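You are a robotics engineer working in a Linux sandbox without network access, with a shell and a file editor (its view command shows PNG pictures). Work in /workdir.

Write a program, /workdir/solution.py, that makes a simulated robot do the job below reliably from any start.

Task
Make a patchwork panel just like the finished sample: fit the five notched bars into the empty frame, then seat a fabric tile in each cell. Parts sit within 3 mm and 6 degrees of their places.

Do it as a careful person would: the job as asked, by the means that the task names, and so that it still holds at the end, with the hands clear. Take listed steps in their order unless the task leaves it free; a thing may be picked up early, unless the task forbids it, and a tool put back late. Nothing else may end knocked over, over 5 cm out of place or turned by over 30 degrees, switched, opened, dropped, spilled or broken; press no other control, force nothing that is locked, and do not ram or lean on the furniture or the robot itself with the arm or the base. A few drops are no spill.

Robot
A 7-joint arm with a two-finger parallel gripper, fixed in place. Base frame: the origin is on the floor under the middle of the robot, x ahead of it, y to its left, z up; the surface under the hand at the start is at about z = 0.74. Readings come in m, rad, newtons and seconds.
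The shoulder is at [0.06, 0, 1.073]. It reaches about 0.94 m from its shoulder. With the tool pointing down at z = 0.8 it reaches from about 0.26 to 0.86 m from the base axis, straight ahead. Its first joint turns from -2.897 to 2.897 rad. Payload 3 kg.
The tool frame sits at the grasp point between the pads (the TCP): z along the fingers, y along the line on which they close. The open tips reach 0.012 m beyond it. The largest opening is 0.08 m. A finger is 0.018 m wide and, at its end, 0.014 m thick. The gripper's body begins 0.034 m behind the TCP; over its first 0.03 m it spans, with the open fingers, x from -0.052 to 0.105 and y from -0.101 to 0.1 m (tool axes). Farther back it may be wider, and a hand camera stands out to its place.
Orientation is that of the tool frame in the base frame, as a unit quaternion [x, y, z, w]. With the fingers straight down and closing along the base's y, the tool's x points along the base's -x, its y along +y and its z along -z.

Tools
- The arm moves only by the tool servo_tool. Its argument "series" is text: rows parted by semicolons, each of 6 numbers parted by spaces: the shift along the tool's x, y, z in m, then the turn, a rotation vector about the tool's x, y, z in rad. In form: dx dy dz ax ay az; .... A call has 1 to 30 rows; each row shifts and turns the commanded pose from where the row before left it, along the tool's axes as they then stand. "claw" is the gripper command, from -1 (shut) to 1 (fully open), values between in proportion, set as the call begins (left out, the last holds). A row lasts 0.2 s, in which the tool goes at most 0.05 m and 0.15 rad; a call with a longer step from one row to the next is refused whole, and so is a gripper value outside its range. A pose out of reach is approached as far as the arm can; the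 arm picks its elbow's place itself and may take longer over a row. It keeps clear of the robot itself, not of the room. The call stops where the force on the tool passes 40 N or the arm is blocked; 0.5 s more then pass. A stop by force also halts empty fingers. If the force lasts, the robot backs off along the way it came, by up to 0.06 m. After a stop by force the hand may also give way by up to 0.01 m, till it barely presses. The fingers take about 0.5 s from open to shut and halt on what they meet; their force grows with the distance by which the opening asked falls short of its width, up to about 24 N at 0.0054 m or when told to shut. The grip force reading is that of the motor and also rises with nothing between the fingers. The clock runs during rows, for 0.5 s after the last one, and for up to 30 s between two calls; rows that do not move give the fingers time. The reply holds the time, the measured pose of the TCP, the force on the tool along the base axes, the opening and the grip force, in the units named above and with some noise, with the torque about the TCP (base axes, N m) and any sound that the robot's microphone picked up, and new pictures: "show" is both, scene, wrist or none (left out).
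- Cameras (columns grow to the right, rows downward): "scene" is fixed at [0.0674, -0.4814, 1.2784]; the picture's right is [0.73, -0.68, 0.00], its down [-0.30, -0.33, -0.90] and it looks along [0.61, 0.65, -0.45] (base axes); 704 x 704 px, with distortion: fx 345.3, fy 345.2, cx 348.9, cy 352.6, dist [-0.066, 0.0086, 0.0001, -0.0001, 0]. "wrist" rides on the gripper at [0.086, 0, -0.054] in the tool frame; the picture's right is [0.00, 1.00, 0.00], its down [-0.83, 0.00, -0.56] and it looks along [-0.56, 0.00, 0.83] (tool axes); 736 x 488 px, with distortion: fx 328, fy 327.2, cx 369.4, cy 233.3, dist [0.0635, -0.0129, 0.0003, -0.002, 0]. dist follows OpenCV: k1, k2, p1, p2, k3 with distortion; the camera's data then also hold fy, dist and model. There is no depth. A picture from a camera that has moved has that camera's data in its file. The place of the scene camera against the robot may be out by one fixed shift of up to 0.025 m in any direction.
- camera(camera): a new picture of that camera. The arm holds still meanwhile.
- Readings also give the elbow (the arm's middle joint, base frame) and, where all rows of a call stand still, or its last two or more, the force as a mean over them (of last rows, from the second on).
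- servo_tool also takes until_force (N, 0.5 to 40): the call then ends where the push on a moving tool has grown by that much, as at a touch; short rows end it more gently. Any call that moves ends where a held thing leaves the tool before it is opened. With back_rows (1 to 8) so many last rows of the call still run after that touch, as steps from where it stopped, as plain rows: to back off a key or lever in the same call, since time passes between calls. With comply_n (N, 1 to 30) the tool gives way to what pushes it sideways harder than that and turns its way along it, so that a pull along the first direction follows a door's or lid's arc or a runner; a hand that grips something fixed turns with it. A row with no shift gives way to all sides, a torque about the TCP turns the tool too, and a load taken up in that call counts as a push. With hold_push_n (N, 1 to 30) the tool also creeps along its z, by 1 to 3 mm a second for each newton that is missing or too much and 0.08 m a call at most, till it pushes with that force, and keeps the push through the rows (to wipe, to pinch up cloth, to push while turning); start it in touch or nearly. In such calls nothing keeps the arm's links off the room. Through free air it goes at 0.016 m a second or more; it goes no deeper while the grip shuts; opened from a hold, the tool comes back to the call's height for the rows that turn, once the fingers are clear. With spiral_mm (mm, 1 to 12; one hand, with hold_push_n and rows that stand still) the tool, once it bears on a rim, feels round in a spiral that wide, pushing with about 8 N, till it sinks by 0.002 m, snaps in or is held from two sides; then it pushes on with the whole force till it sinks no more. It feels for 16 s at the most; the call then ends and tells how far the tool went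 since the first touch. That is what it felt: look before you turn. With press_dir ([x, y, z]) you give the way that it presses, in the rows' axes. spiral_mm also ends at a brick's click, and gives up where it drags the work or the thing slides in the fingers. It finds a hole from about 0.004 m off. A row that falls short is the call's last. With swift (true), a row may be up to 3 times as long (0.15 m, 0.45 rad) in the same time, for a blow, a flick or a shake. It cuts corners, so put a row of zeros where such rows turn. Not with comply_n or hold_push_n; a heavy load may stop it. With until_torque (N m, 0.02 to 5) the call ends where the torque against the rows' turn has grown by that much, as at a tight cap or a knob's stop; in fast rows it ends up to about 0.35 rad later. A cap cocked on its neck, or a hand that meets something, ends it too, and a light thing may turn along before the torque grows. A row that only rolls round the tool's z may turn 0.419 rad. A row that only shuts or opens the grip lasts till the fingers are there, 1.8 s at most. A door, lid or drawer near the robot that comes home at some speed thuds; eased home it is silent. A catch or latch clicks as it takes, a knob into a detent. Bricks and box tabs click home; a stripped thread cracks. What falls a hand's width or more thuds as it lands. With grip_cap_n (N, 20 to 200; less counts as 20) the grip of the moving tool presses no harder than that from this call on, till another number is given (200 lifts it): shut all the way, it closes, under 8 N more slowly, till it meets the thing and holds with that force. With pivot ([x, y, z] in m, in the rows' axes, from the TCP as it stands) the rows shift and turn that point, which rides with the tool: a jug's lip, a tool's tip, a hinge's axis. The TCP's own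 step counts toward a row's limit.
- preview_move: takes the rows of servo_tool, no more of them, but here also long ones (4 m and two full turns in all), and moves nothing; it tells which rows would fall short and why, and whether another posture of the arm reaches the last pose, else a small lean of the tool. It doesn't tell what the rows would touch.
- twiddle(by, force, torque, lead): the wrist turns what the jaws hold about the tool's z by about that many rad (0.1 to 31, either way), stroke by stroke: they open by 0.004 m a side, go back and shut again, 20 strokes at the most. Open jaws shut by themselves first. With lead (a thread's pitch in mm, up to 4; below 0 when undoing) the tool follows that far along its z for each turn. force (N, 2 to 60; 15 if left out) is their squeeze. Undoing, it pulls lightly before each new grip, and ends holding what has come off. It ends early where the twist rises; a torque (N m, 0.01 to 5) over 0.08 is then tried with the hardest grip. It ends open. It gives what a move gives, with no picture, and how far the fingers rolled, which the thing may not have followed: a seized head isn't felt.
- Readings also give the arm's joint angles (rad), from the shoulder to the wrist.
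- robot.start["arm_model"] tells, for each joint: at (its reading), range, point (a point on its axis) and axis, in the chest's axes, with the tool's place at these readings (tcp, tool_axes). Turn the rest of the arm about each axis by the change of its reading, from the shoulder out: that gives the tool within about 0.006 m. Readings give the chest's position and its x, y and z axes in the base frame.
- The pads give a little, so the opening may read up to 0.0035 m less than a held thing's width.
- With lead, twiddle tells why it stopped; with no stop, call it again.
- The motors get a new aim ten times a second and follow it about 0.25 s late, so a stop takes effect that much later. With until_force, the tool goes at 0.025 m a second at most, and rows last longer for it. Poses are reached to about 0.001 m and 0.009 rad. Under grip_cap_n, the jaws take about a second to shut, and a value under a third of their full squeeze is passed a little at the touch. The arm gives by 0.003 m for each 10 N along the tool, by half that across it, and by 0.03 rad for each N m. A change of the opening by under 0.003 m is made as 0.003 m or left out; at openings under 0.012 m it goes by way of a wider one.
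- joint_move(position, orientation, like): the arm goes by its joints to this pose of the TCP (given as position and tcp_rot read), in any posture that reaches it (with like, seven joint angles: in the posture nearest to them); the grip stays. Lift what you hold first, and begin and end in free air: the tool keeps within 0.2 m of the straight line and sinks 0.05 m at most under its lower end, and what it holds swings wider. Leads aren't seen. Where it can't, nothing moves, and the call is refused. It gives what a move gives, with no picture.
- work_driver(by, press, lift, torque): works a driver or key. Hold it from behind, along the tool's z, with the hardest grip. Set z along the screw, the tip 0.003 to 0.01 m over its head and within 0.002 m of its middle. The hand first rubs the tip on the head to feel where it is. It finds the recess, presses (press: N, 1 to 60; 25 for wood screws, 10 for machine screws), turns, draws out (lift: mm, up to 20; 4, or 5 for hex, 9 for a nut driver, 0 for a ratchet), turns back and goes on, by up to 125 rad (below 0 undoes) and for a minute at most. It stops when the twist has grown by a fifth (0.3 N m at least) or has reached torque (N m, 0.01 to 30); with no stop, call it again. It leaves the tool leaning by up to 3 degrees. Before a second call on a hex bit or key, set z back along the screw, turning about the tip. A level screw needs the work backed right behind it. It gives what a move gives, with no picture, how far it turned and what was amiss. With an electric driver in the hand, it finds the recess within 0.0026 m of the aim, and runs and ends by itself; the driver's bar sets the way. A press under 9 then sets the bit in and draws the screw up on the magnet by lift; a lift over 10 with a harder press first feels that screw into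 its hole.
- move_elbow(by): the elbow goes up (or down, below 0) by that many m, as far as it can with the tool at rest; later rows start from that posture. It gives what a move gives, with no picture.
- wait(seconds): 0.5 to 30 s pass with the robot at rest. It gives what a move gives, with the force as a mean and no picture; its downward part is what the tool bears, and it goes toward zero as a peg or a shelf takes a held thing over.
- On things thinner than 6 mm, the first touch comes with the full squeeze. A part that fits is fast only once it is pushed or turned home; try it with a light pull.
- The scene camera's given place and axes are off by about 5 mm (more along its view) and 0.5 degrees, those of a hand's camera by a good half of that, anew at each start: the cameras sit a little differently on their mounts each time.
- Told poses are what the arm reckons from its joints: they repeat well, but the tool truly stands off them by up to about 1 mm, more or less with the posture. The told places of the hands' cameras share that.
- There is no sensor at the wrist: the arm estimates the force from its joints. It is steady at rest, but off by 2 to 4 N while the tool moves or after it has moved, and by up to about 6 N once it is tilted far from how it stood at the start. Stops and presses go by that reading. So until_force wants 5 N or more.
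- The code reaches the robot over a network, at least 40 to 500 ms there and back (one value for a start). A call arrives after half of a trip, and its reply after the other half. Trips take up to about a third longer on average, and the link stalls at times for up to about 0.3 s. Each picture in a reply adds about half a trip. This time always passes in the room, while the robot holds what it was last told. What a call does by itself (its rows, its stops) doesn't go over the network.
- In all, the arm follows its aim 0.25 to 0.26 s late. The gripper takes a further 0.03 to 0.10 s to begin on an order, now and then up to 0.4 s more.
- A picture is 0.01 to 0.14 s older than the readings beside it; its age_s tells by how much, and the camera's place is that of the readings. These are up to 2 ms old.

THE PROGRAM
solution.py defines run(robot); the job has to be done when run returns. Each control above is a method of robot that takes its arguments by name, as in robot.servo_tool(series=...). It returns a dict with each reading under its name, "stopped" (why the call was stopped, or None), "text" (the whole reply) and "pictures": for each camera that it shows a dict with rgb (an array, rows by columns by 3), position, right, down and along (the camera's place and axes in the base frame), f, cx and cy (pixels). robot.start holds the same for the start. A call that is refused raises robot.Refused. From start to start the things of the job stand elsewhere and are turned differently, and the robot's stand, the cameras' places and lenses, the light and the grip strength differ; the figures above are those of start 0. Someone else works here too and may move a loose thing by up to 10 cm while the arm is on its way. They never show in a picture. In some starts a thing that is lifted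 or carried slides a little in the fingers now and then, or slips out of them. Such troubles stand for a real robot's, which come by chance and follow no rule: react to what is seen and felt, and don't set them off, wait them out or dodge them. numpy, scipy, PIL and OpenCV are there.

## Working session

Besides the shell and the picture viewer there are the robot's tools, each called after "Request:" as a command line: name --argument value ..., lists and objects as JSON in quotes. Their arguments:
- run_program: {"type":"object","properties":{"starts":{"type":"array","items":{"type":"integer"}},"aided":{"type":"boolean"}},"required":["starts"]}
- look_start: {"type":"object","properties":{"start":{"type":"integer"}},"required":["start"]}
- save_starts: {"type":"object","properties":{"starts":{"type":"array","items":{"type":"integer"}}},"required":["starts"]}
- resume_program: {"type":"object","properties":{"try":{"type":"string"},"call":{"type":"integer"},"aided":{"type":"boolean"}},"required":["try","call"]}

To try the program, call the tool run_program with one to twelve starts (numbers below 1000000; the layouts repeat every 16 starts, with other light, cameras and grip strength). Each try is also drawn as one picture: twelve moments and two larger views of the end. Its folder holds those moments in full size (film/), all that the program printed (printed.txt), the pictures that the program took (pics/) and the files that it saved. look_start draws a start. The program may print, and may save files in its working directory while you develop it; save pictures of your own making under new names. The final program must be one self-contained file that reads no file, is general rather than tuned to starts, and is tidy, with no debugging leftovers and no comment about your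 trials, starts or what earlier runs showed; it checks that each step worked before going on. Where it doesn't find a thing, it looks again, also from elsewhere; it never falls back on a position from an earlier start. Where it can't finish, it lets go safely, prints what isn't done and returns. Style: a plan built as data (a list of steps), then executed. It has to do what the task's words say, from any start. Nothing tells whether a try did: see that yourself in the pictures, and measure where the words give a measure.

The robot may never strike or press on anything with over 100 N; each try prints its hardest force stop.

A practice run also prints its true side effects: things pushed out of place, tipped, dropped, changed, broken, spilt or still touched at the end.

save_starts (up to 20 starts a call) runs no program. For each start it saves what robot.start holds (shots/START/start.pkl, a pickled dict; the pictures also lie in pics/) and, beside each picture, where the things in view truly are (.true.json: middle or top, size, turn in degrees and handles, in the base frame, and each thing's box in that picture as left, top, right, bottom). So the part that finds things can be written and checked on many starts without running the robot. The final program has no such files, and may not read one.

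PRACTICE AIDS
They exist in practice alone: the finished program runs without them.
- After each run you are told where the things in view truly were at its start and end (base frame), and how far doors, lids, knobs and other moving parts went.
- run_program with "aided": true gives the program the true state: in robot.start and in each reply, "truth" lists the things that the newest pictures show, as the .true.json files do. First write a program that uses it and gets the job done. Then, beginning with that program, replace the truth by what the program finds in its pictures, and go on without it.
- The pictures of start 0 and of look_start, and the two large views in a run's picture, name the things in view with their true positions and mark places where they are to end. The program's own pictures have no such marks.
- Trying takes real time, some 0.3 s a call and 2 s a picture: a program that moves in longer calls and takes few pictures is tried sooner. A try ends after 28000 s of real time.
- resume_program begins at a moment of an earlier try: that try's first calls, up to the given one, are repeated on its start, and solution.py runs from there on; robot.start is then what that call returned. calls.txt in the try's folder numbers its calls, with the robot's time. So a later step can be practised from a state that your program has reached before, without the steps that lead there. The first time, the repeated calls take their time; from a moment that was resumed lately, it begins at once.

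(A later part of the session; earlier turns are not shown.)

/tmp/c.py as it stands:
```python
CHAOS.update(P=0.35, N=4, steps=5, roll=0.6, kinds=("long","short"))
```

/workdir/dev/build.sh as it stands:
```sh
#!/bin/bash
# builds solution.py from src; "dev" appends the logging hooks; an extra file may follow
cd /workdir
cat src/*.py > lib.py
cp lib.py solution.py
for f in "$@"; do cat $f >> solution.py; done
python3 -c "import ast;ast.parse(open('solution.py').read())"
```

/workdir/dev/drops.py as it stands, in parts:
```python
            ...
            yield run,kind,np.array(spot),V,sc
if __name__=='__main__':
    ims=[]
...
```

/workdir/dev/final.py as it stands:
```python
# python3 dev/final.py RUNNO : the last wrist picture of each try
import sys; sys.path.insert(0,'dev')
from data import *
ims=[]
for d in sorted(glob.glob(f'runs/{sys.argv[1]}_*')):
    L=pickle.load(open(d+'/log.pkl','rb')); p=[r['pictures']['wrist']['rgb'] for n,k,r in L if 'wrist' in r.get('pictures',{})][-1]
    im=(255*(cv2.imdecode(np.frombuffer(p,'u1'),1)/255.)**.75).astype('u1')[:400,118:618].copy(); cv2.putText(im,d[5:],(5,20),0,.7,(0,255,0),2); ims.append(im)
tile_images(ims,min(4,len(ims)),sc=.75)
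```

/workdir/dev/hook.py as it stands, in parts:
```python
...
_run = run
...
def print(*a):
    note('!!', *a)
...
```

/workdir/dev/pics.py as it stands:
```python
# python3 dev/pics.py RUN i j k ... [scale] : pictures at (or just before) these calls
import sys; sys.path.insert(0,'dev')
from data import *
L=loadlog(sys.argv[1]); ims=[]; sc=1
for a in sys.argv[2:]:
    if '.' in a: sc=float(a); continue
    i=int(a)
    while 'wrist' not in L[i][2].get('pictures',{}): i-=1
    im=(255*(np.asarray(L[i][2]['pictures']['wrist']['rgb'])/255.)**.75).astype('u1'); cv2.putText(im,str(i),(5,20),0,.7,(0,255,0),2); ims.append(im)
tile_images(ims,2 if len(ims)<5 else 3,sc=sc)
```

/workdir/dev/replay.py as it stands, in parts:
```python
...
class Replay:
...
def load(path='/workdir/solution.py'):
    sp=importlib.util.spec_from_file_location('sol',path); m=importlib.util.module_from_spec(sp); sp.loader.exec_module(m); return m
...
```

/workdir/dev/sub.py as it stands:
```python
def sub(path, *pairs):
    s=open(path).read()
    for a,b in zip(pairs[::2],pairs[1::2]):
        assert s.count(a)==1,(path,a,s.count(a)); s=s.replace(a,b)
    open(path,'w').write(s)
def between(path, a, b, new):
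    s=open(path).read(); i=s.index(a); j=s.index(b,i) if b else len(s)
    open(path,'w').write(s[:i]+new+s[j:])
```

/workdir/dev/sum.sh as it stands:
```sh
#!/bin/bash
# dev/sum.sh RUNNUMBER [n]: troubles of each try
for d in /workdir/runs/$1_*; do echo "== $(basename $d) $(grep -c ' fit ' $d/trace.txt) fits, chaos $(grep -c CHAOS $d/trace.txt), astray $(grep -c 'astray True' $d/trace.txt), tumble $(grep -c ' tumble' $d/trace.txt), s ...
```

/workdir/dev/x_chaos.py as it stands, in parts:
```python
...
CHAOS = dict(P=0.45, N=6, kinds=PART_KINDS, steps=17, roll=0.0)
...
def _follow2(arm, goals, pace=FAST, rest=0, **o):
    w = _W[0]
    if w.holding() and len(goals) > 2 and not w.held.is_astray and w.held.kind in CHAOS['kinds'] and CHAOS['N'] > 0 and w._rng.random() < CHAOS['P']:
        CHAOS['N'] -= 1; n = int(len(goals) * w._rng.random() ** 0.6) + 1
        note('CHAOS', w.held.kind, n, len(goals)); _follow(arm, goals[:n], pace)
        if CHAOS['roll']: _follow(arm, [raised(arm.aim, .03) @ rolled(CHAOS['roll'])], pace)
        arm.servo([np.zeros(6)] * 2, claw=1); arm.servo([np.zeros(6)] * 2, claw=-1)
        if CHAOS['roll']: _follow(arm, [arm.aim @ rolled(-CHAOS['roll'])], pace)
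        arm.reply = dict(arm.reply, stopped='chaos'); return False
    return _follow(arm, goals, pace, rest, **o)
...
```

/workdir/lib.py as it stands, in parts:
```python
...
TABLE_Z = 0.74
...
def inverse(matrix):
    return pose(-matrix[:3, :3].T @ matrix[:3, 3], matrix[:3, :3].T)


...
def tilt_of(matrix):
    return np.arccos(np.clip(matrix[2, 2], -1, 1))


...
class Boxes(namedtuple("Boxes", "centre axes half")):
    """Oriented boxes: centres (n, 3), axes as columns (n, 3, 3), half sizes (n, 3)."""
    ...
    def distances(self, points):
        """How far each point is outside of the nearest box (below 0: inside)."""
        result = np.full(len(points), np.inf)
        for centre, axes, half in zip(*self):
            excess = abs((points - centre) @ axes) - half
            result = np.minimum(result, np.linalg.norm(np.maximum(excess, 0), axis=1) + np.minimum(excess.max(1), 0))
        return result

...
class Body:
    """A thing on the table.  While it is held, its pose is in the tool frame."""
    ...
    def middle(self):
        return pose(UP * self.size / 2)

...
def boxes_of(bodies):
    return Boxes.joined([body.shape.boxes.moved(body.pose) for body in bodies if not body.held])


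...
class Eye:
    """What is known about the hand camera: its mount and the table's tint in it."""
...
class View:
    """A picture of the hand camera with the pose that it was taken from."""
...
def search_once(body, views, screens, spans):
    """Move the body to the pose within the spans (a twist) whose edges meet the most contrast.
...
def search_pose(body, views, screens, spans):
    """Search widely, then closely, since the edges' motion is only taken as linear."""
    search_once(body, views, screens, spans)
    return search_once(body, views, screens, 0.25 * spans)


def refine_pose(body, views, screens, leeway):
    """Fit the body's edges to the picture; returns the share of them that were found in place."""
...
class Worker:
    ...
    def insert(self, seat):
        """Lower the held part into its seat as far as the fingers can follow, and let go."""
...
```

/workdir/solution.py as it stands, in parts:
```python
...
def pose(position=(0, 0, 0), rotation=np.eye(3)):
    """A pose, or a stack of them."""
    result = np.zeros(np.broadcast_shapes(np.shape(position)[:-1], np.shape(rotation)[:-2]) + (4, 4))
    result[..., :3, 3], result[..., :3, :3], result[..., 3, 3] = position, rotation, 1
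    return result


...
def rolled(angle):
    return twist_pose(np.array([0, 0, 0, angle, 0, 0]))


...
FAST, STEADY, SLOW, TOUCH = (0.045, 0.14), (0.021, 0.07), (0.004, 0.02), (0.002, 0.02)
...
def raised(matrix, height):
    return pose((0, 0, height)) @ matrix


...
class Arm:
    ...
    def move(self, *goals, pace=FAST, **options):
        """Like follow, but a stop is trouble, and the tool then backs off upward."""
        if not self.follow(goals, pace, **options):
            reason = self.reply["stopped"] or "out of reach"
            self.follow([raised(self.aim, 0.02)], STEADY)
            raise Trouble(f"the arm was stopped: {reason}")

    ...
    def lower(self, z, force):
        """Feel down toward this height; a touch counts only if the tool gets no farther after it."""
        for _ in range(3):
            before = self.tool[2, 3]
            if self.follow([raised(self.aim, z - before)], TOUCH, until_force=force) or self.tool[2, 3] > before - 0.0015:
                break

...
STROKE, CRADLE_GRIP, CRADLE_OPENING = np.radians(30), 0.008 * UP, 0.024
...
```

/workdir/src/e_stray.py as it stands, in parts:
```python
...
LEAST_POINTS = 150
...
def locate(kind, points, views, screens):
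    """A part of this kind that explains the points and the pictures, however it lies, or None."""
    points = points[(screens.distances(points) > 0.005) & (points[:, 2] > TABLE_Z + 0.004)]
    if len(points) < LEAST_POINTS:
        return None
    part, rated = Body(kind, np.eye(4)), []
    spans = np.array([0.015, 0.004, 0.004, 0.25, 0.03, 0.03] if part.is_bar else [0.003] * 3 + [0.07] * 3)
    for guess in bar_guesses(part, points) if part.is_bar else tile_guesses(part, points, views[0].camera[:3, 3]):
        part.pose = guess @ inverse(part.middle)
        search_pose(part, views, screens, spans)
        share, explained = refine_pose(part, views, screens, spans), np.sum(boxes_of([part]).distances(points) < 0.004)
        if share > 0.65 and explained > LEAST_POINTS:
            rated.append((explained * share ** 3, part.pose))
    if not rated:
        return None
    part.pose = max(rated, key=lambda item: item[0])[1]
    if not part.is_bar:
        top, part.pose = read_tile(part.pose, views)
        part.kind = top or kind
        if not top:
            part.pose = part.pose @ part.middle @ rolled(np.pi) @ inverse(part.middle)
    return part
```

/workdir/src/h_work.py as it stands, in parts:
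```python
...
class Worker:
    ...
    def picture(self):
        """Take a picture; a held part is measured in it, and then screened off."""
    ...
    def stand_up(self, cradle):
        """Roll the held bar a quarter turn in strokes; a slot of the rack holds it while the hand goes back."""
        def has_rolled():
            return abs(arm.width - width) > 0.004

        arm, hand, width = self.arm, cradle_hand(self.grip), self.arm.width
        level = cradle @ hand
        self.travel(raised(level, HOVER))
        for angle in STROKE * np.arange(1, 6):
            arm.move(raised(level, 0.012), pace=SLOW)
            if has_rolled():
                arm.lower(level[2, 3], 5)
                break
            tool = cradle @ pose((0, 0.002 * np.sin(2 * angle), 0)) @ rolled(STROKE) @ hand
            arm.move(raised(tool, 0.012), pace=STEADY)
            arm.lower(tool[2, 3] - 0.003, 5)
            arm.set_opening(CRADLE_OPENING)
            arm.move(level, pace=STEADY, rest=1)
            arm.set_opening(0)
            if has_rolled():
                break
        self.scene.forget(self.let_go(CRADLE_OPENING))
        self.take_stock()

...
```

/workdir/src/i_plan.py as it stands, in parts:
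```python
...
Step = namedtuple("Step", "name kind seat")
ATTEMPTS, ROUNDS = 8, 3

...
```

```bash
cd /workdir; awk '$1>=200 && $1<=395' runs/028_start25/trace.txt | cut -c1-150 | grep -v -E "search|take_stock|add_any_part [a-z]|recover| fit "; python3 dev/pics.py 028_start25 192 211 249 325 343 384 0.8
```

```text
 200      add_any_part -> long(0.414 0.149 0.744 30 tilt90) astray True
 200  pick long(0.414 0.149 0.744 30 tilt90) grip([  0. -10.   7.] o30 ypr[-180.    0.  -90.])
 211   measure_held -> 0.95 w13.1 [-0.9 0.4 -0.3 | -0 -2 8]
 211  stand_up
 216    STOP stopped in row 8: touch [0.7, -0.8, -2.3] 0.0131
 217    STOP stopped in row 2: touch [-0.4, -0.7, -1.0] 0.0131
 217   lower -> 2.9
 223    STOP stopped in row 7: touch [-1.4, 0.5, -1.6] 0.0131
 224    STOP stopped in row 3: touch [-0.7, -0.1, -1.7] 0.0128
 224   lower -> 7.8
 230    STOP stopped in row 8: touch [-0.7, -0.4, -1.3] 0.013
 231    STOP stopped in row 2: touch [-0.2, -1.3, -1.6] 0.0128
 231   lower -> 3.2
 237    STOP stopped in row 8: touch [-0.3, -1.2, -3.2] 0.0138
 238   lower -> 2.4
 243    STOP stopped in row 6: touch [-0.3, 0.4, 0.9] 0.0076
 244   lower -> 1.8
 244   let_go 0.02
 247   forget long(0.668 0.232 0.764 -97 tilt90)
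 257     forget short(0.715 0.226 0.755 83)
 257     add_any_part -> long(0.675 0.233 0.769 83 tilt180) astray True
 257     add_any_part -> short(0.717 0.226 0.755 83 tilt12) astray True
 257  move_aside short(0.754 0.222 0.755 83)
 257   pick short(0.754 0.222 0.755 83) grip([-0. -0. 14.] o24 ypr[ 0. -0.  0.])
 267    measure_held -> 0.85 w7.3 [-0.0 0.3 -0.2 | -0 -1 2]
 267   park
 271     STOP stopped in row 9: touch [0.0, 1.1, 0.2] 0.0073
 272     STOP stopped in row 1: touch [-0.3, 0.8, 0.1] 0.0073
 272    lower -> 1.9
 272    let_go 0.02
 275  move_aside short(0.717 0.226 0.755 83 tilt12)
 275   pick short(0.717 0.226 0.755 83 tilt12) grip([ 1. -0. 14.] o24 ypr[ 0. -0. -0.])
 285    measure_held -> 0.93 w7.3 [0.0 0.3 0.3 | -0 -6 -0]
 285   park
 289     STOP stopped in row 9: touch [-1.0, 0.7, 0.1] 0.0073
 290     STOP stopped in row 1: touch [-0.8, 1.3, -0.5] 0.0073
 290    lower -> 1.8
 290    let_go 0.02
 293    forget short(0.410 0.230 0.740 83)
 303      add_any_part -> short(0.409 0.231 0.740 83) astray False
 303  pick long(0.675 0.233 0.769 83 tilt180) grip([ 0.  0. -6.] o24 ypr[  0.   0. 180.])
 312   measure_held -> 0.84 w7.2 [0.0 -0.4 0.8 | 0 8 0]
 312  stand_up
 316    STOP stopped in row 6: touch [-0.9, 2.4, 1.9] 0.0072
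 317    STOP stopped in row 3: touch [-1.4, 2.8, 2.1] 0.0072
 317   lower -> 10.4
 320   let_go 0.02
 323   forget long(0.673 0.231 0.766 83 tilt179)
 333     add_any_part -> long(0.668 0.231 0.765 83 tilt114) astray True
 333  pick long(0.668 0.231 0.765 83 tilt114) grip([ 0. 10.  7.] o30 ypr[  0.   0. -90.])
 343   measure_held -> 0.91 w13.2 [-0.9 0.2 -0.3 | 0 4 -3]
 343  stand_up
 347    STOP stopped in row 8: touch [0.5, 1.0, -2.6] 0.0132
 348    STOP stopped in row 2: touch [-0.6, 0.6, -2.0] 0.0133
 348   lower -> 3.0
 354    STOP stopped in row 6: touch [-0.4, 1.2, -2.5] 0.0128
 355    STOP stopped in row 3: touch [0.8, 0.3, -3.2] 0.0076
 355   lower -> 7.6
 361    STOP stopped in row 8: touch [0.1, 0.2, -3.0] 0.0138
 362    STOP stopped in row 2: touch [-0.4, 0.1, -2.7] 0.0138
 362   lower -> 3.8
 368    STOP stopped in row 7: touch [-1.2, 1.8, -2.8] 0.0134
 369    STOP stopped in row 3: touch [-0.8, 1.0, -3.6] 0.0134
 369   lower -> 5.6
 375    STOP stopped in row 8: touch [-1.0, 0.3, -2.3] 0.0134
 376    STOP stopped in row 2: touch [-1.2, -0.6, -2.9] 0.0134
 376   lower -> 3.9
 379   let_go 0.02
 382   forget long(0.788 0.217 0.763 84 tilt90)
 392     add_any_part -> long(0.800 0.216 0.757 83 tilt48) astray True
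 392  move_aside long(0.800 0.216 0.757 83 tilt48)
 392  make_room long(0.800 0.216 0.757 83 tilt48)
 392  forget long(0.800 0.216 0.757 83 tilt48)
 392 !! long bar 1: the part cannot be taken where it lies
```

View /tmp/a.png

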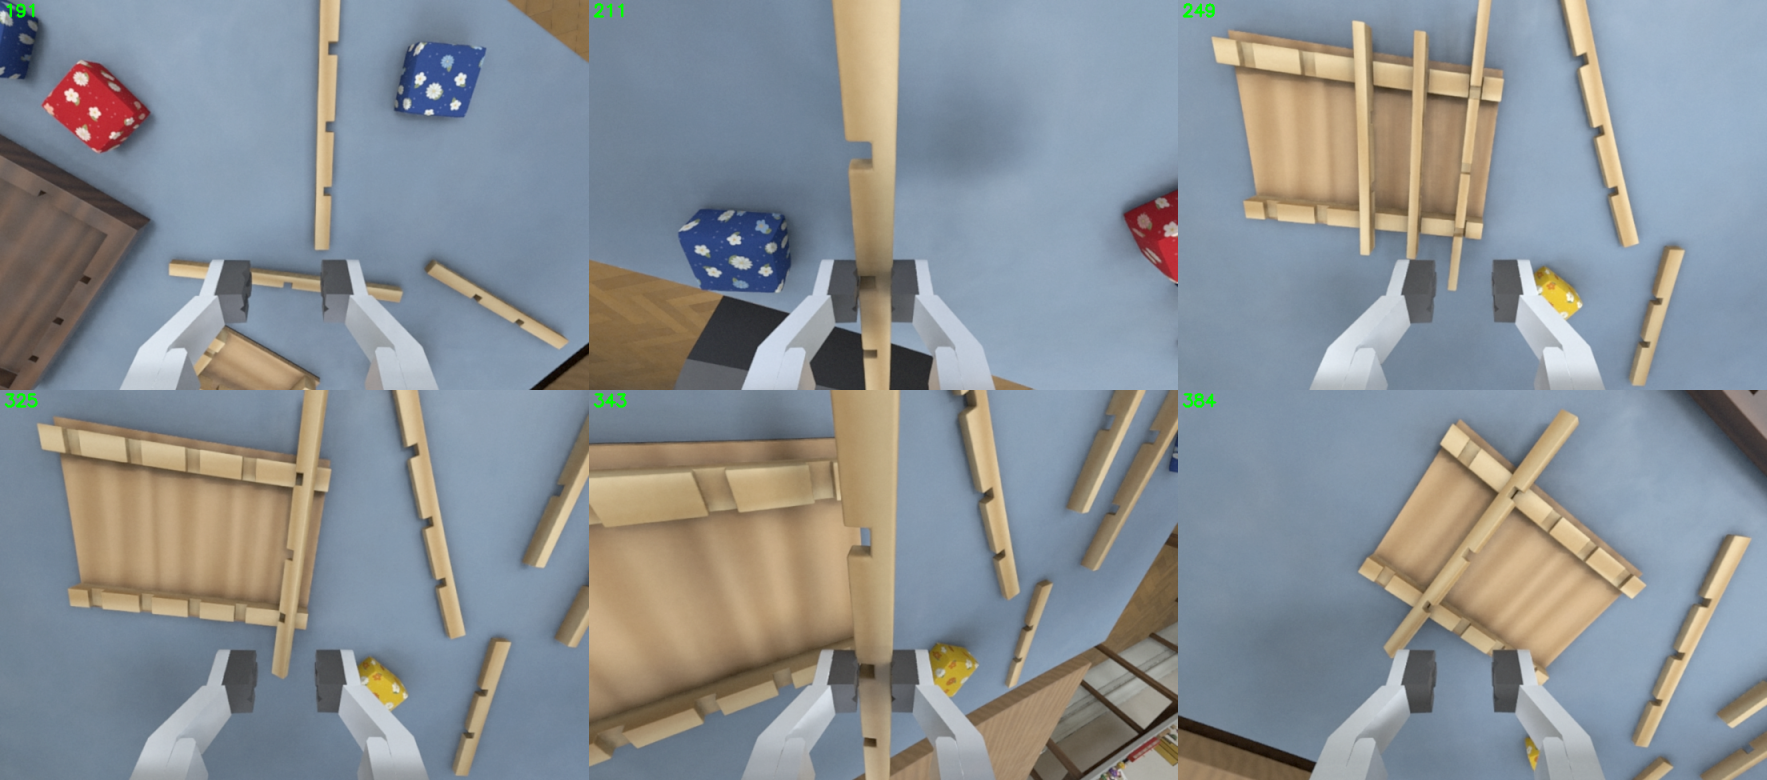

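```bash
cd /workdir; cat > /tmp/l.py <<'E'
import sys,glob,re; sys.path.insert(0,'dev')
import pickle
for d in sorted(glob.glob('runs/02[4-8]_*')):
    T=open(d+'/trace.txt').read().split('\n')
    idx=[k for k,l in enumerate(T) if ' stand_up' in l]
    if not idx: continue
    L=pickle.load(open(d+'/log.pkl','rb'))
    for k in idx:
        a=int(T[k].split()[0]); e=next(j for j in range(k,len(T)) if 'let_go' in T[j] or '!!' in T[j]); b=int(T[e].split()[0])
        res=next((l for l in T[e:] if 'add_any_part ->' in l),'').split('->')[-1]
        out=[]
        for i in range(a+1,b+1):
            n,kk,r=L[i]
            c=kk.get('claw')
            if c is not None and c>-1: out.append('|')
            elif c==-1: out.append('C%.1f(z%.1f)'%(r['gripper_width']*1000,(r['position'][2]-.7725)*1000))
            elif 'until_force' in kk: out.append('t%.1f'%(r['gripper_width']*1000))
            elif r['gripper_width']<.02: out.append('%.1f'%(r['gripper_width']*1000))
        print(d[5:],a,' '.join(out),res)
E
python3 /tmp/l.py
```

```text
024_start29 254 13.0 13.0 13.0 t13.0 t13.0 | C7.5(z0.9)  long(0.580 0.309 0.755 -85) astray False
026_start19 302 12.6 12.6 t12.6 t12.6 | C7.1(z-0.2)  short(0.565 0.355 0.755 -86) astray False
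026_start20 233 12.9 12.9 t12.9 t12.9 | C7.3(z0.5)  short(0.754 0.325 0.755 82) astray False
026_start21 282 12.6 12.6 t12.6 t12.6 | C7.3(z-0.5)  short(0.660 0.373 0.755 64) astray False
027_start16 275 12.9 12.9 t12.9 t12.9 | C7.6(z-0.1)  short(0.601 0.386 0.755 87) astray False
027_start24 183 13.0 13.0 t13.0 t13.0 | C13.3(z0.0) 13.3 13.3 t13.0 t13.0 | C13.3(z0.0) 13.0 13.0 t13.0 t13.0 | C13.3(z-0.3) 13.3 13.3 t13.3 t13.0 | C13.0(z-0.2) 13.0 13.0 t7.5 t7.5 | C7.5(z-0.3)  long(0.598 0.201 0.755 -88) astray False
027_start24 429 12.7 12.7 12.7 t12.7 t12.7 | C7.3(z0.9)  short(0.596 0.201 0.755 -88) astray False
027_start24 483 12.7 12.7 12.7 t12.7 t12.7 | C7.3(z0.0)  short(0.599 0.202 0.755 -87) astray False
027_start26 320 12.9 12.9 12.9 t12.9 t12.9 | C12.6(z-0.1) 7.2 7.2 t7.2 t7.2 | C13.5(z-0.6) 13.5 13.5 t13.5 t13.5 | C13.2(z-0.4) 13.2 13.2 t13.2 t13.2 | C13.2(z0.1) 13.2 13.2 t13.2 t13.2 | C13.2(z-0.1) 13.2  short(0.796 0.320 0.763 80 tilt86) astray True
027_start27 111 12.9 12.9 12.9 t12.9 t12.9 | C7.6(z-0.3)  long(0.611 0.369 0.755 -90) astray False
027_start27 275 13.2 13.2 t13.2 t13.2 | C13.9(z-0.3) 13.9 13.9 t7.6 t7.6 | C7.6(z-0.3)  long(0.611 0.370 0.755 90) astray False
027_start27 361 12.9 12.9 12.9 12.9 t12.9 t12.9 | C7.6(z-0.2)  short(0.613 0.371 0.755 -89) astray False
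028_start25 211 13.1 13.1 13.1 13.1 t13.1 t13.1 | C13.5(z0.0) 13.5 13.5 t13.1 t12.8 | C13.4(z-0.5) 13.4 13.4 t13.0 t12.8 | C13.8(z-0.6) 13.8 13.8 t13.8 t13.8 | C13.3(z0.3) 7.6 t7.6 t7.6  long(0.675 0.233 0.769 83 tilt180) astray True
028_start25 312 7.2 7.2 7.2 t7.2 t7.2 | C13.5(z0.0)  long(0.668 0.231 0.765 83 tilt114) astray True
028_start25 343 13.2 13.2 13.2 t13.2 t13.3 | C13.0(z0.1) 12.9 12.9 t12.8 t7.6 | C13.8(z0.1) 13.8 13.8 t13.8 t13.8 | C13.4(z-0.3) 13.4 13.4 t13.4 t13.4 | C13.4(z-0.5) 13.4 13.4 t13.4 t13.4 | C13.5(z-0.1)  long(0.800 0.216 0.757 83 tilt48) astray True
028_start25 444 13.1 13.1 13.1 t13.1 t13.1 | C13.6(z-0.4) 13.6 13.6 t13.3 t12.8 t7.2 | C7.6(z0.2)  long(0.677 0.232 0.755 83) astray False
028_start27 112 13.2 12.9 12.9 12.9 t12.9 t12.9 | C7.6(z-0.1)  long(0.611 0.371 0.755 -89) astray False
028_start27 236 12.9 12.9 12.9 12.9 t12.9 t12.9 | C13.9(z0.1) 13.9 13.9 t13.9 t13.9 | C7.6(z-0.1)  long(0.611 0.372 0.755 -89) astray False
028_start27 385 12.9 12.9 12.9 12.9 t12.9 t12.9 | C7.3(z-0.1)  short(0.612 0.372 0.755 -89) astray False
028_start27 444 12.9 12.9 12.9 12.9 12.9 t12.9 t12.9 | C7.3(z-0.2)  short(0.613 0.370 0.755 -88) astray False
```

```bash
cd /workdir; cat > /tmp/e.py <<'E'
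import sys; sys.path.insert(0,'dev')
from sub import *
sub('src/h_work.py','''            arm.move(raised(level, 0.012), pace=SLOW)
            if has_rolled():
                arm.lower(level[2, 3], 5)
                break
            tool = cradle @ pose((0, 0.002 * np.sin(2 * angle), 0)) @ rolled(STROKE) @ hand
            arm.move(raised(tool, 0.012), pace=STEADY)
            arm.lower(tool[2, 3] - 0.003, 5)
''','''            tool = cradle @ pose((0, 0.002 * np.sin(2 * angle), 0)) @ rolled(STROKE) @ hand
            arm.move(raised(level, 0.012), raised(tool, 0.012), pace=STEADY)
            arm.lower(tool[2, 3] - 0.003, 5)
            if has_rolled():
                arm.move(raised(tool, 0.012), raised(level, 0.012), pace=STEADY)
                arm.lower(level[2, 3] - 0.003, 5)
                break
''')
sub('src/i_plan.py','ATTEMPTS, ROUNDS = 8, 3','ATTEMPTS, ROUNDS = 12, 3')
E
python3 /tmp/e.py; dev/build.sh dev/hook.py
cat > dev/collect.py <<'E'
# python3 dev/collect.py RUN.. : replays the runs and stores the arguments of each bar "locate" in /tmp/loc/
import sys,os; sys.path.insert(0,'/workdir/dev')
from replay import *
os.makedirs('/tmp/loc',exist_ok=True)
for run in sys.argv[1:]:
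    m=load(f'/workdir/runs/{run}/solution.py'); r=Replay(run); m.LOG=r; f=m.locate; seen=[]
    def g(kind,points,views,screens):
        p=f(kind,points,views,screens)
        if p is not None and kind in m.BAR_LENGTH:
            key=(kind,*np.round(p.pose[:2,3]*50),round(p.pose[2,2]))
            if key not in seen:
                seen.append(key)
                pickle.dump(dict(kind=kind,points=points,screens=tuple(screens),pose=p.pose,mount=views[0].eye.mount,told=views[0].eye.told_mount,tint=views[0].eye.tint,
                  pics=[dict(v.picture,rgb=cv2.imencode('.png',np.asarray(v.picture['rgb']))[1]) for v in views],fingers=[tuple(v.fingers) for v in views]),open(f'/tmp/loc/{run}_{r.i}_{kind}.pkl','wb'))
        return p
    m.locate=g
    try: m._run(r)
    except Diverged as e: print(run,'DIVERGED',e)
E
(timeout 560 python3 dev/collect.py 028_start25 027_start16 026_start19 > /tmp/o1 2>&1 & timeout 560 python3 dev/collect.py 028_start27 027_start24 026_start21 >/tmp/o2 2>&1; wait); cat /tmp/o1 /tmp/o2 | tail; ls /tmp/loc | wc -l
```

```text
33
```

```bash
cd /workdir; (timeout 570 python3 dev/collect.py 026_start20 026_start22 > /tmp/o1 2>&1 & timeout 570 python3 dev/collect.py 025_start18 025_start28 >/tmp/o2 2>&1; wait); cat /tmp/o1 /tmp/o2 | tail; ls /tmp/loc | wc -l
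cat > dev/t12.py <<'E'
import sys,os; sys.path.insert(0,'/workdir/dev')
from data import *
def case(f):
    d=pickle.load(open(f,'rb')); eye=Eye.__new__(Eye); eye.mount,eye.told_mount,eye.tint=d['mount'],d['told'],d['tint']; V=[]
    for p,fi in zip(d['pics'],d['fingers']):
        v=View(dict(pictures=dict(wrist=dict(p,rgb=cv2.imdecode(p['rgb'],1))),gripper_width=.02),eye); v.fingers=Boxes(*fi); V.append(v)
    return d,V,Boxes(*d['screens'])
if __name__=='__main__':
  for f in sorted(glob.glob('/tmp/loc/*'))[int(sys.argv[1])::2]:
    d,V,screens=case(f); points=d['points']
    points = points[(screens.distances(points) > 0.005) & (points[:, 2] > TABLE_Z + 0.004)]
    part=Body(d['kind'],d['pose']); spans=np.array([0.015, 0.004, 0.004, 0.25, 0.03, 0.03]); out=[]
    for flip in (0,np.pi):
        part.pose=d['pose']@part.middle@rolled(flip)@inverse(part.middle)
        ev=search_once(part,V,screens,spans/8); sh=refine_pose(part,V,screens,spans); ev2=search_once(Body(part.kind,part.pose),V,screens,spans*0)
        out.append('t%3.0f ev %5.1f %5.1f sh %.2f ex %4d'%(np.degrees(tilt_of(part.pose)),ev,ev2,sh,np.sum(boxes_of([part]).distances(points)<.004)))
    print(f[9:-4].replace('start','').ljust(20),' | '.join(out))
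E

```

```text
54
```

```bash
cd /workdir; python3 dev/t12.py 0 > /tmp/o1 & python3 dev/t12.py 1 > /tmp/o2; wait; sort /tmp/o1 /tmp/o2
```

```text
025_18_127_long      t  0 ev 177.6 180.3 sh 0.87 ex 1599 | t180 ev 124.0 128.1 sh 0.82 ex 1599
025_18_224_short     t  5 ev 102.9 106.1 sh 0.97 ex 1568 | t175 ev 127.1 126.7 sh 0.85 ex 1559
025_18_250_short     t  0 ev  92.8  96.3 sh 0.91 ex 1332 | t180 ev 144.5 143.6 sh 0.80 ex 1316
025_18_99_long       t  4 ev 177.7 179.8 sh 0.97 ex 1799 | t176 ev  94.5  97.0 sh 0.96 ex 1771
025_28_112_long      t177 ev  93.9  96.8 sh 0.86 ex 2144 | t  3 ev 106.0 134.7 sh 0.80 ex 2105
025_28_146_long      t  4 ev 174.9 172.7 sh 0.76 ex 1590 | t177 ev  79.6  95.1 sh 0.64 ex 1590
025_28_51_long       t 12 ev 200.2 202.4 sh 0.86 ex 1884 | t168 ev 123.5 122.2 sh 0.81 ex 1881
025_28_84_long       t  1 ev 182.1 181.9 sh 0.79 ex 1768 | t179 ev  91.8 100.8 sh 0.74 ex 1768
026_20_170_short     t 90 ev 156.8 158.1 sh 0.81 ex 1944 | t 95 ev  94.9  96.8 sh 0.68 ex 1939
026_20_220_short     t  1 ev  97.8  99.8 sh 0.86 ex 1300 | t179 ev 101.9 101.7 sh 0.78 ex 1300
026_20_253_short     t  8 ev  66.0  61.1 sh 0.80 ex 1293 | t179 ev  76.9  94.0 sh 0.69 ex 1296
026_20_276_short     t  0 ev  80.8  84.2 sh 0.80 ex 1804 | t180 ev 105.8 105.6 sh 0.67 ex 1785
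026_20_304_short     t  0 ev  90.6  94.5 sh 0.74 ex 1504 | t179 ev  91.3  95.9 sh 0.64 ex 1486
026_20_53_long       t  1 ev 154.5 149.7 sh 0.84 ex 1487 | t179 ev  68.4  69.3 sh 0.80 ex 1489
026_20_98_long       t  1 ev 186.7 190.4 sh 0.80 ex 1830 | t179 ev 130.0 135.2 sh 0.75 ex 1819
026_22_173_long      t  4 ev 174.2 176.0 sh 0.93 ex 1997 | t176 ev  69.2  72.0 sh 0.91 ex 1981
026_22_201_long      t  1 ev 184.3 186.0 sh 0.82 ex 1465 | t178 ev  61.4  64.1 sh 0.81 ex 1468
026_22_276_short     t  1 ev  70.4  71.4 sh 0.96 ex 1501 | t179 ev  94.1  95.7 sh 0.83 ex 1472
026_22_306_short     t  1 ev  84.8  87.4 sh 0.86 ex 1109 | t177 ev 100.0 103.3 sh 0.75 ex 1090
026_22_54_long       t  8 ev 141.7 144.6 sh 0.80 ex 2007 | t172 ev  75.7  78.2 sh 0.77 ex 2006
026_22_82_long       t  2 ev 152.8 155.6 sh 0.76 ex 1312 | t178 ev  91.7  96.2 sh 0.67 ex 1312
027_16_153_short     t 20 ev  84.6  86.2 sh 0.96 ex 1394 | t160 ev  73.9  73.8 sh 0.81 ex 1389
027_16_181_short     t  1 ev  85.2  87.7 sh 0.87 ex 1159 | t179 ev 113.6 118.6 sh 0.77 ex 1143
027_16_233_short     t 88 ev 188.5 191.7 sh 0.88 ex 2695 | t 92 ev  97.9  99.6 sh 0.71 ex 2651
027_24_102_long      t 89 ev 208.1 211.0 sh 0.90 ex 3352 | t 91 ev  98.1  99.0 sh 0.70 ex 3344
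027_24_135_long      t 90 ev 186.1 190.3 sh 0.96 ex 2385 | t 90 ev  88.6  94.3 sh 0.79 ex 2373
027_24_231_long      t  1 ev 169.0 170.9 sh 0.90 ex 1751 | t179 ev  91.0  96.4 sh 0.88 ex 1751
027_24_257_long      t 11 ev 185.0 189.4 sh 0.93 ex 1326 | t169 ev  95.4  94.5 sh 0.90 ex 1324
027_24_284_long      t  0 ev 168.1 170.1 sh 0.83 ex 1630 | t179 ev 100.0 103.9 sh 0.78 ex 1630
027_24_341_short     t 62 ev 219.5 221.9 sh 0.96 ex 2131 | t118 ev 154.6 155.0 sh 0.84 ex 2125
027_24_368_short     t 96 ev 186.2 189.2 sh 0.88 ex 1773 | t 90 ev 111.2 108.9 sh 0.73 ex 1770
027_24_419_short     t 92 ev 188.9 191.7 sh 0.95 ex 2619 | t 88 ev  98.9  99.8 sh 0.78 ex 2606
027_24_450_short     t  0 ev  78.5  79.8 sh 0.97 ex 1328 | t180 ev  97.9  98.4 sh 0.84 ex 1312
028_25_126_long      t 86 ev 145.6 142.5 sh 0.70 ex 1948 | t 97 ev  67.8  60.5 sh 0.52 ex 1938
028_25_152_short     t 88 ev 138.7 142.2 sh 0.81 ex 1997 | t 90 ev  72.2  79.3 sh 0.68 ex 1992
028_25_165_long      t 77 ev 190.3 188.5 sh 0.79 ex 2923 | t111 ev 110.8  84.9 sh 0.56 ex 2430
028_25_200_long      t 89 ev 187.2 193.6 sh 0.84 ex 2256 | t 93 ev  96.3  99.9 sh 0.70 ex 2244
028_25_257_long      t180 ev  71.0  73.6 sh 0.87 ex 1500 | t  0 ev 131.3 144.8 sh 0.87 ex 1498
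028_25_257_short     t 12 ev  57.7  58.4 sh 0.89 ex 1248 | t168 ev  80.6  80.5 sh 0.77 ex 1202
028_25_303_short     t  1 ev  83.8  85.7 sh 0.86 ex 1369 | t179 ev  94.5  96.4 sh 0.76 ex 1354
028_25_333_long      t116 ev 159.8 166.3 sh 0.84 ex 1516 | t 64 ev  64.3  68.5 sh 0.69 ex 1514
028_25_392_long      t 48 ev 158.2 162.2 sh 0.86 ex 2070 | t124 ev  74.7  70.0 sh 0.65 ex 2010
028_25_412_long      t 62 ev 154.5 153.6 sh 0.84 ex 2119 | t118 ev  71.9  77.2 sh 0.71 ex 2105
028_25_473_long      t  3 ev 134.5 134.9 sh 0.87 ex 1716 | t177 ev  57.5  61.5 sh 0.87 ex 1719
028_25_56_long       t 89 ev 143.9 147.0 sh 0.85 ex 2822 | t 90 ev  70.9  69.2 sh 0.67 ex 2813
028_25_83_long       t 92 ev 190.2 195.0 sh 0.84 ex 2167 | t 88 ev  91.8  93.2 sh 0.68 ex 2089
028_27_101_short     t 85 ev 154.5 158.9 sh 0.86 ex 1883 | t 95 ev  91.3  87.7 sh 0.75 ex 1879
028_27_134_long      t  1 ev 126.9 129.4 sh 0.84 ex 1513 | t179 ev  79.4  80.6 sh 0.82 ex 1513
028_27_198_long      t 86 ev 136.2 138.9 sh 0.83 ex 2714 | t 94 ev  51.8  54.3 sh 0.65 ex 2698
028_27_226_long      t 89 ev 183.7 185.1 sh 0.88 ex 2656 | t 91 ev  83.7  86.0 sh 0.74 ex 2638
028_27_347_short     t  1 ev  62.9  64.4 sh 0.87 ex 1588 | t179 ev  66.5  65.8 sh 0.76 ex 1548
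028_27_407_short     t  1 ev  54.2  54.9 sh 0.86 ex 1220 | t179 ev  78.4  77.6 sh 0.75 ex 1204
028_27_432_short     t 90 ev 164.1 164.4 sh 0.90 ex 2408 | t 90 ev  84.9  85.9 sh 0.77 ex 2396
028_27_75_long       t 86 ev 162.2 170.5 sh 0.87 ex 3221 | t 94 ev  75.6  72.3 sh 0.68 ex 3200
```

```bash
cd /workdir; python3 - <<'E'
import sys; sys.path.insert(0,'dev')
from sub import *
sub('src/e_stray.py','''        search_pose(part, views, screens, spans)
''','''        evidence = search_pose(part, views, screens, spans)
''','''        if share > 0.65 and explained > LEAST_POINTS:
            rated.append((explained * share ** 3, part.pose))''','''        if evidence > 0 and share > 0.65 and explained > LEAST_POINTS:
            rated.append((explained * share ** 3 * evidence ** 0.6, part.pose))''')
E
dev/build.sh dev/hook.py; cat dev/t11.py | head -40; cat > /tmp/l.py <<'E'
import sys; sys.path.insert(0,'/workdir/dev')
from t12 import *
for f in sorted(glob.glob('/tmp/loc/*'))[int(sys.argv[1])::2]:
    d,V,screens=case(f); p=locate(d['kind'],d['points'],V,screens)
    a=np.degrees(np.arccos(np.clip(p.pose[:3,2]@d['pose'][:3,2],-1,1))); s=np.linalg.norm((p.pose@p.middle-d['pose']@p.middle)[:3,3])*1000
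    if a>3 or s>1: print(f[9:-4],'tilt %.0f -> %.0f shift %.1f'%(np.degrees(tilt_of(d['pose'])),np.degrees(tilt_of(p.pose)),s))
E
python3 /tmp/l.py 0 > /tmp/o1 & python3 /tmp/l.py 1 > /tmp/o2; wait; sort /tmp/o1 /tmp/o2
```

```text
import sys,time; sys.path.insert(0,'dev')
from drops import *
ims=[]; R=pickle.load(open('/tmp/relief.pkl','rb')); which=eval(sys.argv[1])
for n,((run,kind,spot,V,sc),(P,M)) in enumerate(zip(cases('02[12]*'),R)):
    if n not in which: continue
    found=[]; t=time.time()
    while len(found)<int(sys.argv[3]):
        b=locate(kind,P,V,boxes_of(sc.bodies+found))
        if not b: break
        found.append(b)
    print(n,run,kind,'%.1fs'%(time.time()-t),' | '.join('%s tilt%.0f'%((b.pose@b.middle)[:3,3].round(3),np.degrees(tilt_of(b.pose))) for b in found))
    if found: im=overlay(V[0],found,boxes_of(sc.bodies),sc=1,crop=10); cv2.putText(im,str(n),(5,20),0,.7,(0,255,0),2); ims.append(im)
tile_images(ims,6,name=sys.argv[2])
028_start25_257_long tilt 180 -> 0 shift 0.5
028_start27_432_short tilt 90 -> 95 shift 0.2
```

```bash
cd /workdir; mkdir -p bak/src_029 && cp src/* bak/src_029/; echo 'CHAOS.update(P=0.3, N=8, roll=0.5, kinds=TILE_KINDS)' > /tmp/c.py; dev/build.sh dev/hook.py dev/x_chaos.py /tmp/c.py
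```

```text
(no output)
```

Request:
run_program --starts '[17,23,29,31]'

```text
start 17: the program ran to its end; ended at 1490 s after 775 calls; force stops 0; side effects: none; picture: runs/029_start17/film.png
truly, at the start (base frame, m): empty panel frame middle [0.634, 0.037, 0.752], turned -92.0 degrees; long lattice bar middle [0.795, 0.338, 0.751], turned -149.0 degrees; long lattice bar middle [0.675, 0.319, 0.762], turned -90.0 degrees; short lattice bar middle [0.635, 0.319, 0.762], turned -90.0 degrees; short lattice bar middle [0.595, 0.319, 0.762], turned -90.0 degrees; short lattice bar middle [0.555, 0.318, 0.762], turned -90.0 degrees; red fabric tile middle [0.494, -0.374, 0.752], turned 96.0 degrees; two-colour fabric tile middle [0.701, -0.306, 0.752], turned 151.0 degrees; two-colour fabric tile middle [0.571, -0.258, 0.752], turned -146.0 degrees; red fabric tile middle [0.901, -0.165, 0.752], turned -8.0 degrees; yellow fabric tile middle [0.591, 0.45, 0.752], turned 97.0 degrees; blue fabric tile middle [0.473, -0.14, 0.752], turned 139.0 degrees; blue fabric tile middle [0.379, 0.241, 0.752], turned 96.0 degrees; yellow fabric tile middle [0.3, -0.135, 0.752], turned 95.0 degrees; red fabric tile middle [0.788, -0.108, 0.752], turned -13.0 degrees; two-colour fabric tile middle [0.723, -0.208, 0.752], turned 111.0 degrees
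truly, at the end (base frame, m):

start 23: the program ran to its end; ended at 843 s after 529 calls; force stops 0; side effects: none; picture: runs/029_start23/film.png
truly, at the start (base frame, m): empty panel frame middle [0.634, 0.091, 0.752], turned 90.0 degrees; long lattice bar middle [0.809, 0.472, 0.747], turned 91.0 degrees; long lattice bar middle [0.697, 0.436, 0.762], turned -115.0 degrees; short lattice bar middle [0.661, 0.453, 0.762], turned -115.0 degrees; short lattice bar middle [0.624, 0.469, 0.762], turned -115.0 degrees; short lattice bar middle [0.588, 0.486, 0.762], turned -115.0 degrees; red fabric tile middle [0.434, 0.013, 0.752], turned 178.0 degrees; two-colour fabric tile middle [0.675, -0.108, 0.752], turned 164.0 degrees; two-colour fabric tile middle [0.438, 0.145, 0.752], turned 90.0 degrees; red fabric tile middle [0.789, -0.083, 0.752], turned 17.0 degrees; yellow fabric tile middle [0.316, 0.315, 0.752], turned -99.0 degrees; blue fabric tile middle [0.571, -0.128, 0.752], turned -28.0 degrees; blue fabric tile middle [0.87, 0.256, 0.752], turned 103.0 degrees; yellow fabric tile middle [0.601, -0.242, 0.752], turned 26.0 degrees; red fabric tile middle [0.343, -0.202, 0.752], turned -144.0 degrees; two-colour fabric tile middle [0.46, -0.255, 0.752], turned 41.0 degrees
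truly, at the end (base frame, m):

start 29: the program ran to its end; ended at 1247 s after 778 calls; force stops 0; side effects: none; picture: runs/029_start29/film.png
truly, at the start (base frame, m): empty panel frame middle [0.628, 0.028, 0.752], turned 162.0 degrees; long lattice bar middle [0.74, 0.322, 0.762], turned -85.0 degrees; long lattice bar middle [0.701, 0.318, 0.762], turned -85.0 degrees; short lattice bar middle [0.661, 0.315, 0.762], turned -85.0 degrees; short lattice bar middle [0.621, 0.311, 0.762], turned -85.0 degrees; short lattice bar middle [0.581, 0.308, 0.762], turned -85.0 degrees; red fabric tile middle [0.779, -0.233, 0.752], turned -57.0 degrees; two-colour fabric tile middle [0.664, -0.171, 0.752], turned -122.0 degrees; two-colour fabric tile middle [0.566, -0.206, 0.752], turned -96.0 degrees; red fabric tile middle [0.695, -0.297, 0.752], turned 122.0 degrees; yellow fabric tile middle [0.385, 0.383, 0.752], turned 32.0 degrees; blue fabric tile middle [0.692, -0.403, 0.752], turned -5.0 degrees; blue fabric tile middle [0.604, 0.48, 0.752], turned 116.0 degrees; yellow fabric tile middle [0.41, -0.354, 0.752], turned 98.0 degrees; red fabric tile middle [0.611, -0.352, 0.752], turned 54.0 degrees; two-colour fabric tile middle [0.615, -0.278, 0.752], turned -87.0 degrees
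truly, at the end (base frame, m):

start 31: the program ran to its end; ended at 1115 s after 679 calls; force stops 0; side effects: none; picture: runs/029_start31/film.png
truly, at the start (base frame, m): empty panel frame middle [0.739, 0.045, 0.752], turned -74.0 degrees; long lattice bar middle [0.597, 0.436, 0.747], turned -104.0 degrees; long lattice bar middle [0.577, 0.136, 0.747], turned 96.0 degrees; short lattice bar middle [0.842, 0.326, 0.762], turned -118.0 degrees; short lattice bar middle [0.806, 0.345, 0.762], turned -118.0 degrees; short lattice bar middle [0.771, 0.363, 0.762], turned -118.0 degrees; red fabric tile middle [0.557, -0.196, 0.752], turned 136.0 degrees; two-colour fabric tile middle [0.759, -0.162, 0.752], turned -101.0 degrees; two-colour fabric tile middle [0.412, -0.091, 0.752], turned 140.0 degrees; red fabric tile middle [0.548, -0.05, 0.752], turned -72.0 degrees; yellow fabric tile middle [0.396, 0.027, 0.752], turned 36.0 degrees; blue fabric tile middle [0.399, -0.232, 0.752], turned 79.0 degrees; blue fabric tile middle [0.508, 0.04, 0.752], turned 94.0 degrees; yellow fabric tile middle [0.721, -0.398, 0.752], turned -134.0 degrees; red fabric tile middle [0.603, -0.419, 0.752], turned -27.0 degrees; two-colour fabric tile middle [0.761, -0.296, 0.752], turned -12.0 degrees
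truly, at the end (base frame, m):
```

```bash
cd /workdir; dev/sum.sh 029 14
```

```text
== 029_start17 25 fits, chaos 6, astray 4, tumble 0, stand 0, survey 1,  775 END clock 1490.1 cpu 139
  59 !! long bar 2: there is no room for the fingers
 603 !! yellow-2,1: stopped in row 17: the held thing left the tool
 775 !! The panel is finished.
== 029_start23 19 fits, chaos 1, astray 0, tumble 0, stand 0, survey 1,  529 END clock 843.1 cpu 38
  56 !! long bar 2: there is no room for the fingers
 529 !! The panel is finished.
== 029_start29 24 fits, chaos 6, astray 5, tumble 2, stand 0, survey 1,  778 END clock 1246.8 cpu 124
 637 !! red-3,4: stopped in row 8: the held thing left the tool
 778 !! The panel is finished.
== 029_start31 20 fits, chaos 3, astray 4, tumble 2, stand 0, survey 1,  679 END clock 1114.7 cpu 93
 679 !! The panel is finished.
```

```bash
cd /workdir; python3 - <<'E'
import sys; sys.path.insert(0,'dev')
from sub import *
sub('dev/x_chaos.py',"and CHAOS['N'] > 0 and","and CHAOS['N'] > 0 and sum(b.seat is not None for b in w.scene.bodies) >= CHAOS.get('after', 0) and", "w._rng.random() ** 0.6","w._rng.random() ** CHAOS.get('late', 0.6)")
E
echo 'CHAOS.update(P=0.55, N=7, after=12, late=0.3)' > /tmp/c.py; dev/build.sh dev/hook.py dev/x_chaos.py /tmp/c.py; python3 dev/final.py 029
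```

```text
(no output)
```

Request:
run_program --starts '[16,24,26,27]'

```text
start 16: the program ran to its end; ended at 1001 s after 570 calls; force stops 0; side effects: none; picture: runs/030_start16/film.png
truly, at the start (base frame, m): empty panel frame middle [0.671, 0.052, 0.752], turned -84.0 degrees; long lattice bar middle [0.767, 0.216, 0.747], turned -1.0 degrees; long lattice bar middle [0.724, 0.381, 0.762], turned -92.0 degrees; short lattice bar middle [0.684, 0.383, 0.762], turned -92.0 degrees; short lattice bar middle [0.644, 0.384, 0.762], turned -92.0 degrees; short lattice bar middle [0.604, 0.386, 0.762], turned -92.0 degrees; red fabric tile middle [0.512, -0.323, 0.752], turned -147.0 degrees; two-colour fabric tile middle [0.483, -0.127, 0.752], turned 163.0 degrees; two-colour fabric tile middle [0.648, -0.149, 0.752], turned 127.0 degrees; red fabric tile middle [0.537, -0.215, 0.752], turned -29.0 degrees; yellow fabric tile middle [0.408, 0.3, 0.752], turned 22.0 degrees; blue fabric tile middle [0.865, -0.121, 0.752], turned -108.0 degrees; blue fabric tile middle [0.43, 0.406, 0.752], turned -1.0 degrees; yellow fabric tile middle [0.338, -0.085, 0.752], turned -165.0 degrees; red fabric tile middle [0.468, -0.011, 0.752], turned -57.0 degrees; two-colour fabric tile middle [0.502, 0.194, 0.752], turned 130.0 degrees
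truly, at the end (base frame, m):

start 24: the program ran to its end; ended at 1434 s after 798 calls; force stops 0; side effects: none; picture: runs/030_start24/film.png
truly, at the start (base frame, m): empty panel frame middle [0.634, -0.057, 0.752], turned -91.0 degrees; long lattice bar middle [0.826, 0.26, 0.747], turned -89.0 degrees; long lattice bar middle [0.719, 0.207, 0.762], turned -88.0 degrees; short lattice bar middle [0.679, 0.205, 0.762], turned -88.0 degrees; short lattice bar middle [0.639, 0.203, 0.762], turned -88.0 degrees; short lattice bar middle [0.599, 0.202, 0.762], turned -88.0 degrees; red fabric tile middle [0.407, -0.39, 0.752], turned -41.0 degrees; two-colour fabric tile middle [0.77, -0.431, 0.752], turned 175.0 degrees; two-colour fabric tile middle [0.412, -0.109, 0.752], turned -96.0 degrees; red fabric tile middle [0.64, -0.323, 0.752], turned 104.0 degrees; yellow fabric tile middle [0.424, 0.171, 0.752], turned 70.0 degrees; blue fabric tile middle [0.898, -0.239, 0.752], turned 146.0 degrees; blue fabric tile middle [0.486, 0.349, 0.752], turned -106.0 degrees; yellow fabric tile middle [0.747, -0.277, 0.752], turned -158.0 degrees; red fabric tile middle [0.562, -0.385, 0.752], turned -23.0 degrees; two-colour fabric tile middle [0.385, -0.203, 0.752], turned -81.0 degrees
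truly, at the end (base frame, m):

start 26: the program ran to its end; ended at 1213 s after 681 calls; force stops 0; side effects: none; picture: runs/030_start26/film.png
truly, at the start (base frame, m): empty panel frame middle [0.675, -0.016, 0.752], turned -175.0 degrees; long lattice bar middle [0.867, 0.307, 0.762], turned -100.0 degrees; long lattice bar middle [0.828, 0.314, 0.762], turned -100.0 degrees; short lattice bar middle [0.789, 0.321, 0.762], turned -100.0 degrees; short lattice bar middle [0.749, 0.328, 0.762], turned -100.0 degrees; short lattice bar middle [0.71, 0.335, 0.762], turned -100.0 degrees; red fabric tile middle [0.442, 0.104, 0.752], turned -161.0 degrees; two-colour fabric tile middle [0.348, -0.257, 0.752], turned 86.0 degrees; two-colour fabric tile middle [0.873, -0.251, 0.752], turned -29.0 degrees; red fabric tile middle [0.52, -0.232, 0.752], turned -160.0 degrees; yellow fabric tile middle [0.451, 0.324, 0.752], turned -159.0 degrees; blue fabric tile middle [0.624, -0.425, 0.752], turned -123.0 degrees; blue fabric tile middle [0.618, 0.519, 0.752], turned 30.0 degrees; yellow fabric tile middle [0.695, -0.187, 0.752], turned -5.0 degrees; red fabric tile middle [0.488, -0.392, 0.752], turned 127.0 degrees; two-colour fabric tile middle [0.777, -0.222, 0.752], turned 40.0 degrees
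truly, at the end (base frame, m):

start 27: the program ran to its end; ended at 1180 s after 672 calls; force stops 0; side effects: none; picture: runs/030_start27/film.png
truly, at the start (base frame, m): empty panel frame middle [0.673, 0.105, 0.752], turned 15.0 degrees; long lattice bar middle [0.849, 0.364, 0.747], turned -125.0 degrees; long lattice bar middle [0.433, 0.26, 0.747], turned 1.0 degrees; short lattice bar middle [0.691, 0.37, 0.762], turned -90.0 degrees; short lattice bar middle [0.651, 0.37, 0.762], turned -90.0 degrees; short lattice bar middle [0.611, 0.37, 0.762], turned -90.0 degrees; red fabric tile middle [0.438, -0.071, 0.752], turned -139.0 degrees; two-colour fabric tile middle [0.792, -0.215, 0.752], turned 97.0 degrees; two-colour fabric tile middle [0.699, -0.417, 0.752], turned 147.0 degrees; red fabric tile middle [0.713, -0.165, 0.752], turned 142.0 degrees; yellow fabric tile middle [0.448, 0.32, 0.752], turned -58.0 degrees; blue fabric tile middle [0.635, -0.143, 0.752], turned 5.0 degrees; blue fabric tile middle [0.417, 0.188, 0.752], turned 101.0 degrees; yellow fabric tile middle [0.444, -0.238, 0.752], turned 95.0 degrees; red fabric tile middle [0.598, -0.254, 0.752], turned -150.0 degrees; two-colour fabric tile middle [0.863, -0.304, 0.752], turned 0.0 degrees
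truly, at the end (base frame, m):
```

```bash
cd /workdir; dev/sum.sh 030 14; cp /tmp/a.png /tmp/b.png; python3 dev/final.py 030; python3 -c "
import cv2,numpy as np
cv2.imwrite('/tmp/a.png',np.vstack([cv2.imread('/tmp/b.png'),cv2.imread('/tmp/a.png')]))"
```

```text
== 030_start16 20 fits, chaos 3, astray 2, tumble 0, stand 0, survey 1,  570 END clock 1000.4 cpu 67
 570 !! The panel is finished.
== 030_start24 22 fits, chaos 3, astray 7, tumble 2, stand 0, survey 3,  798 END clock 1433.5 cpu 123
 535 !! blue-2,2: the fingers did not close on the part
 653 !! blue-2,2: the fingers did not close on the part
 798 !! The panel is finished.
== 030_start26 21 fits, chaos 3, astray 4, tumble 0, stand 1, survey 1,  681 END clock 1212.6 cpu 119
  98 !! long bar 2: stopped in row 17: the held thing left the tool
 681 !! The panel is finished.
== 030_start27 20 fits, chaos 3, astray 2, tumble 0, stand 0, survey 1,  672 END clock 1179.6 cpu 100
  61 !! long bar 1: stopped in row 8: the held thing left the tool
 672 !! The panel is finished.
```

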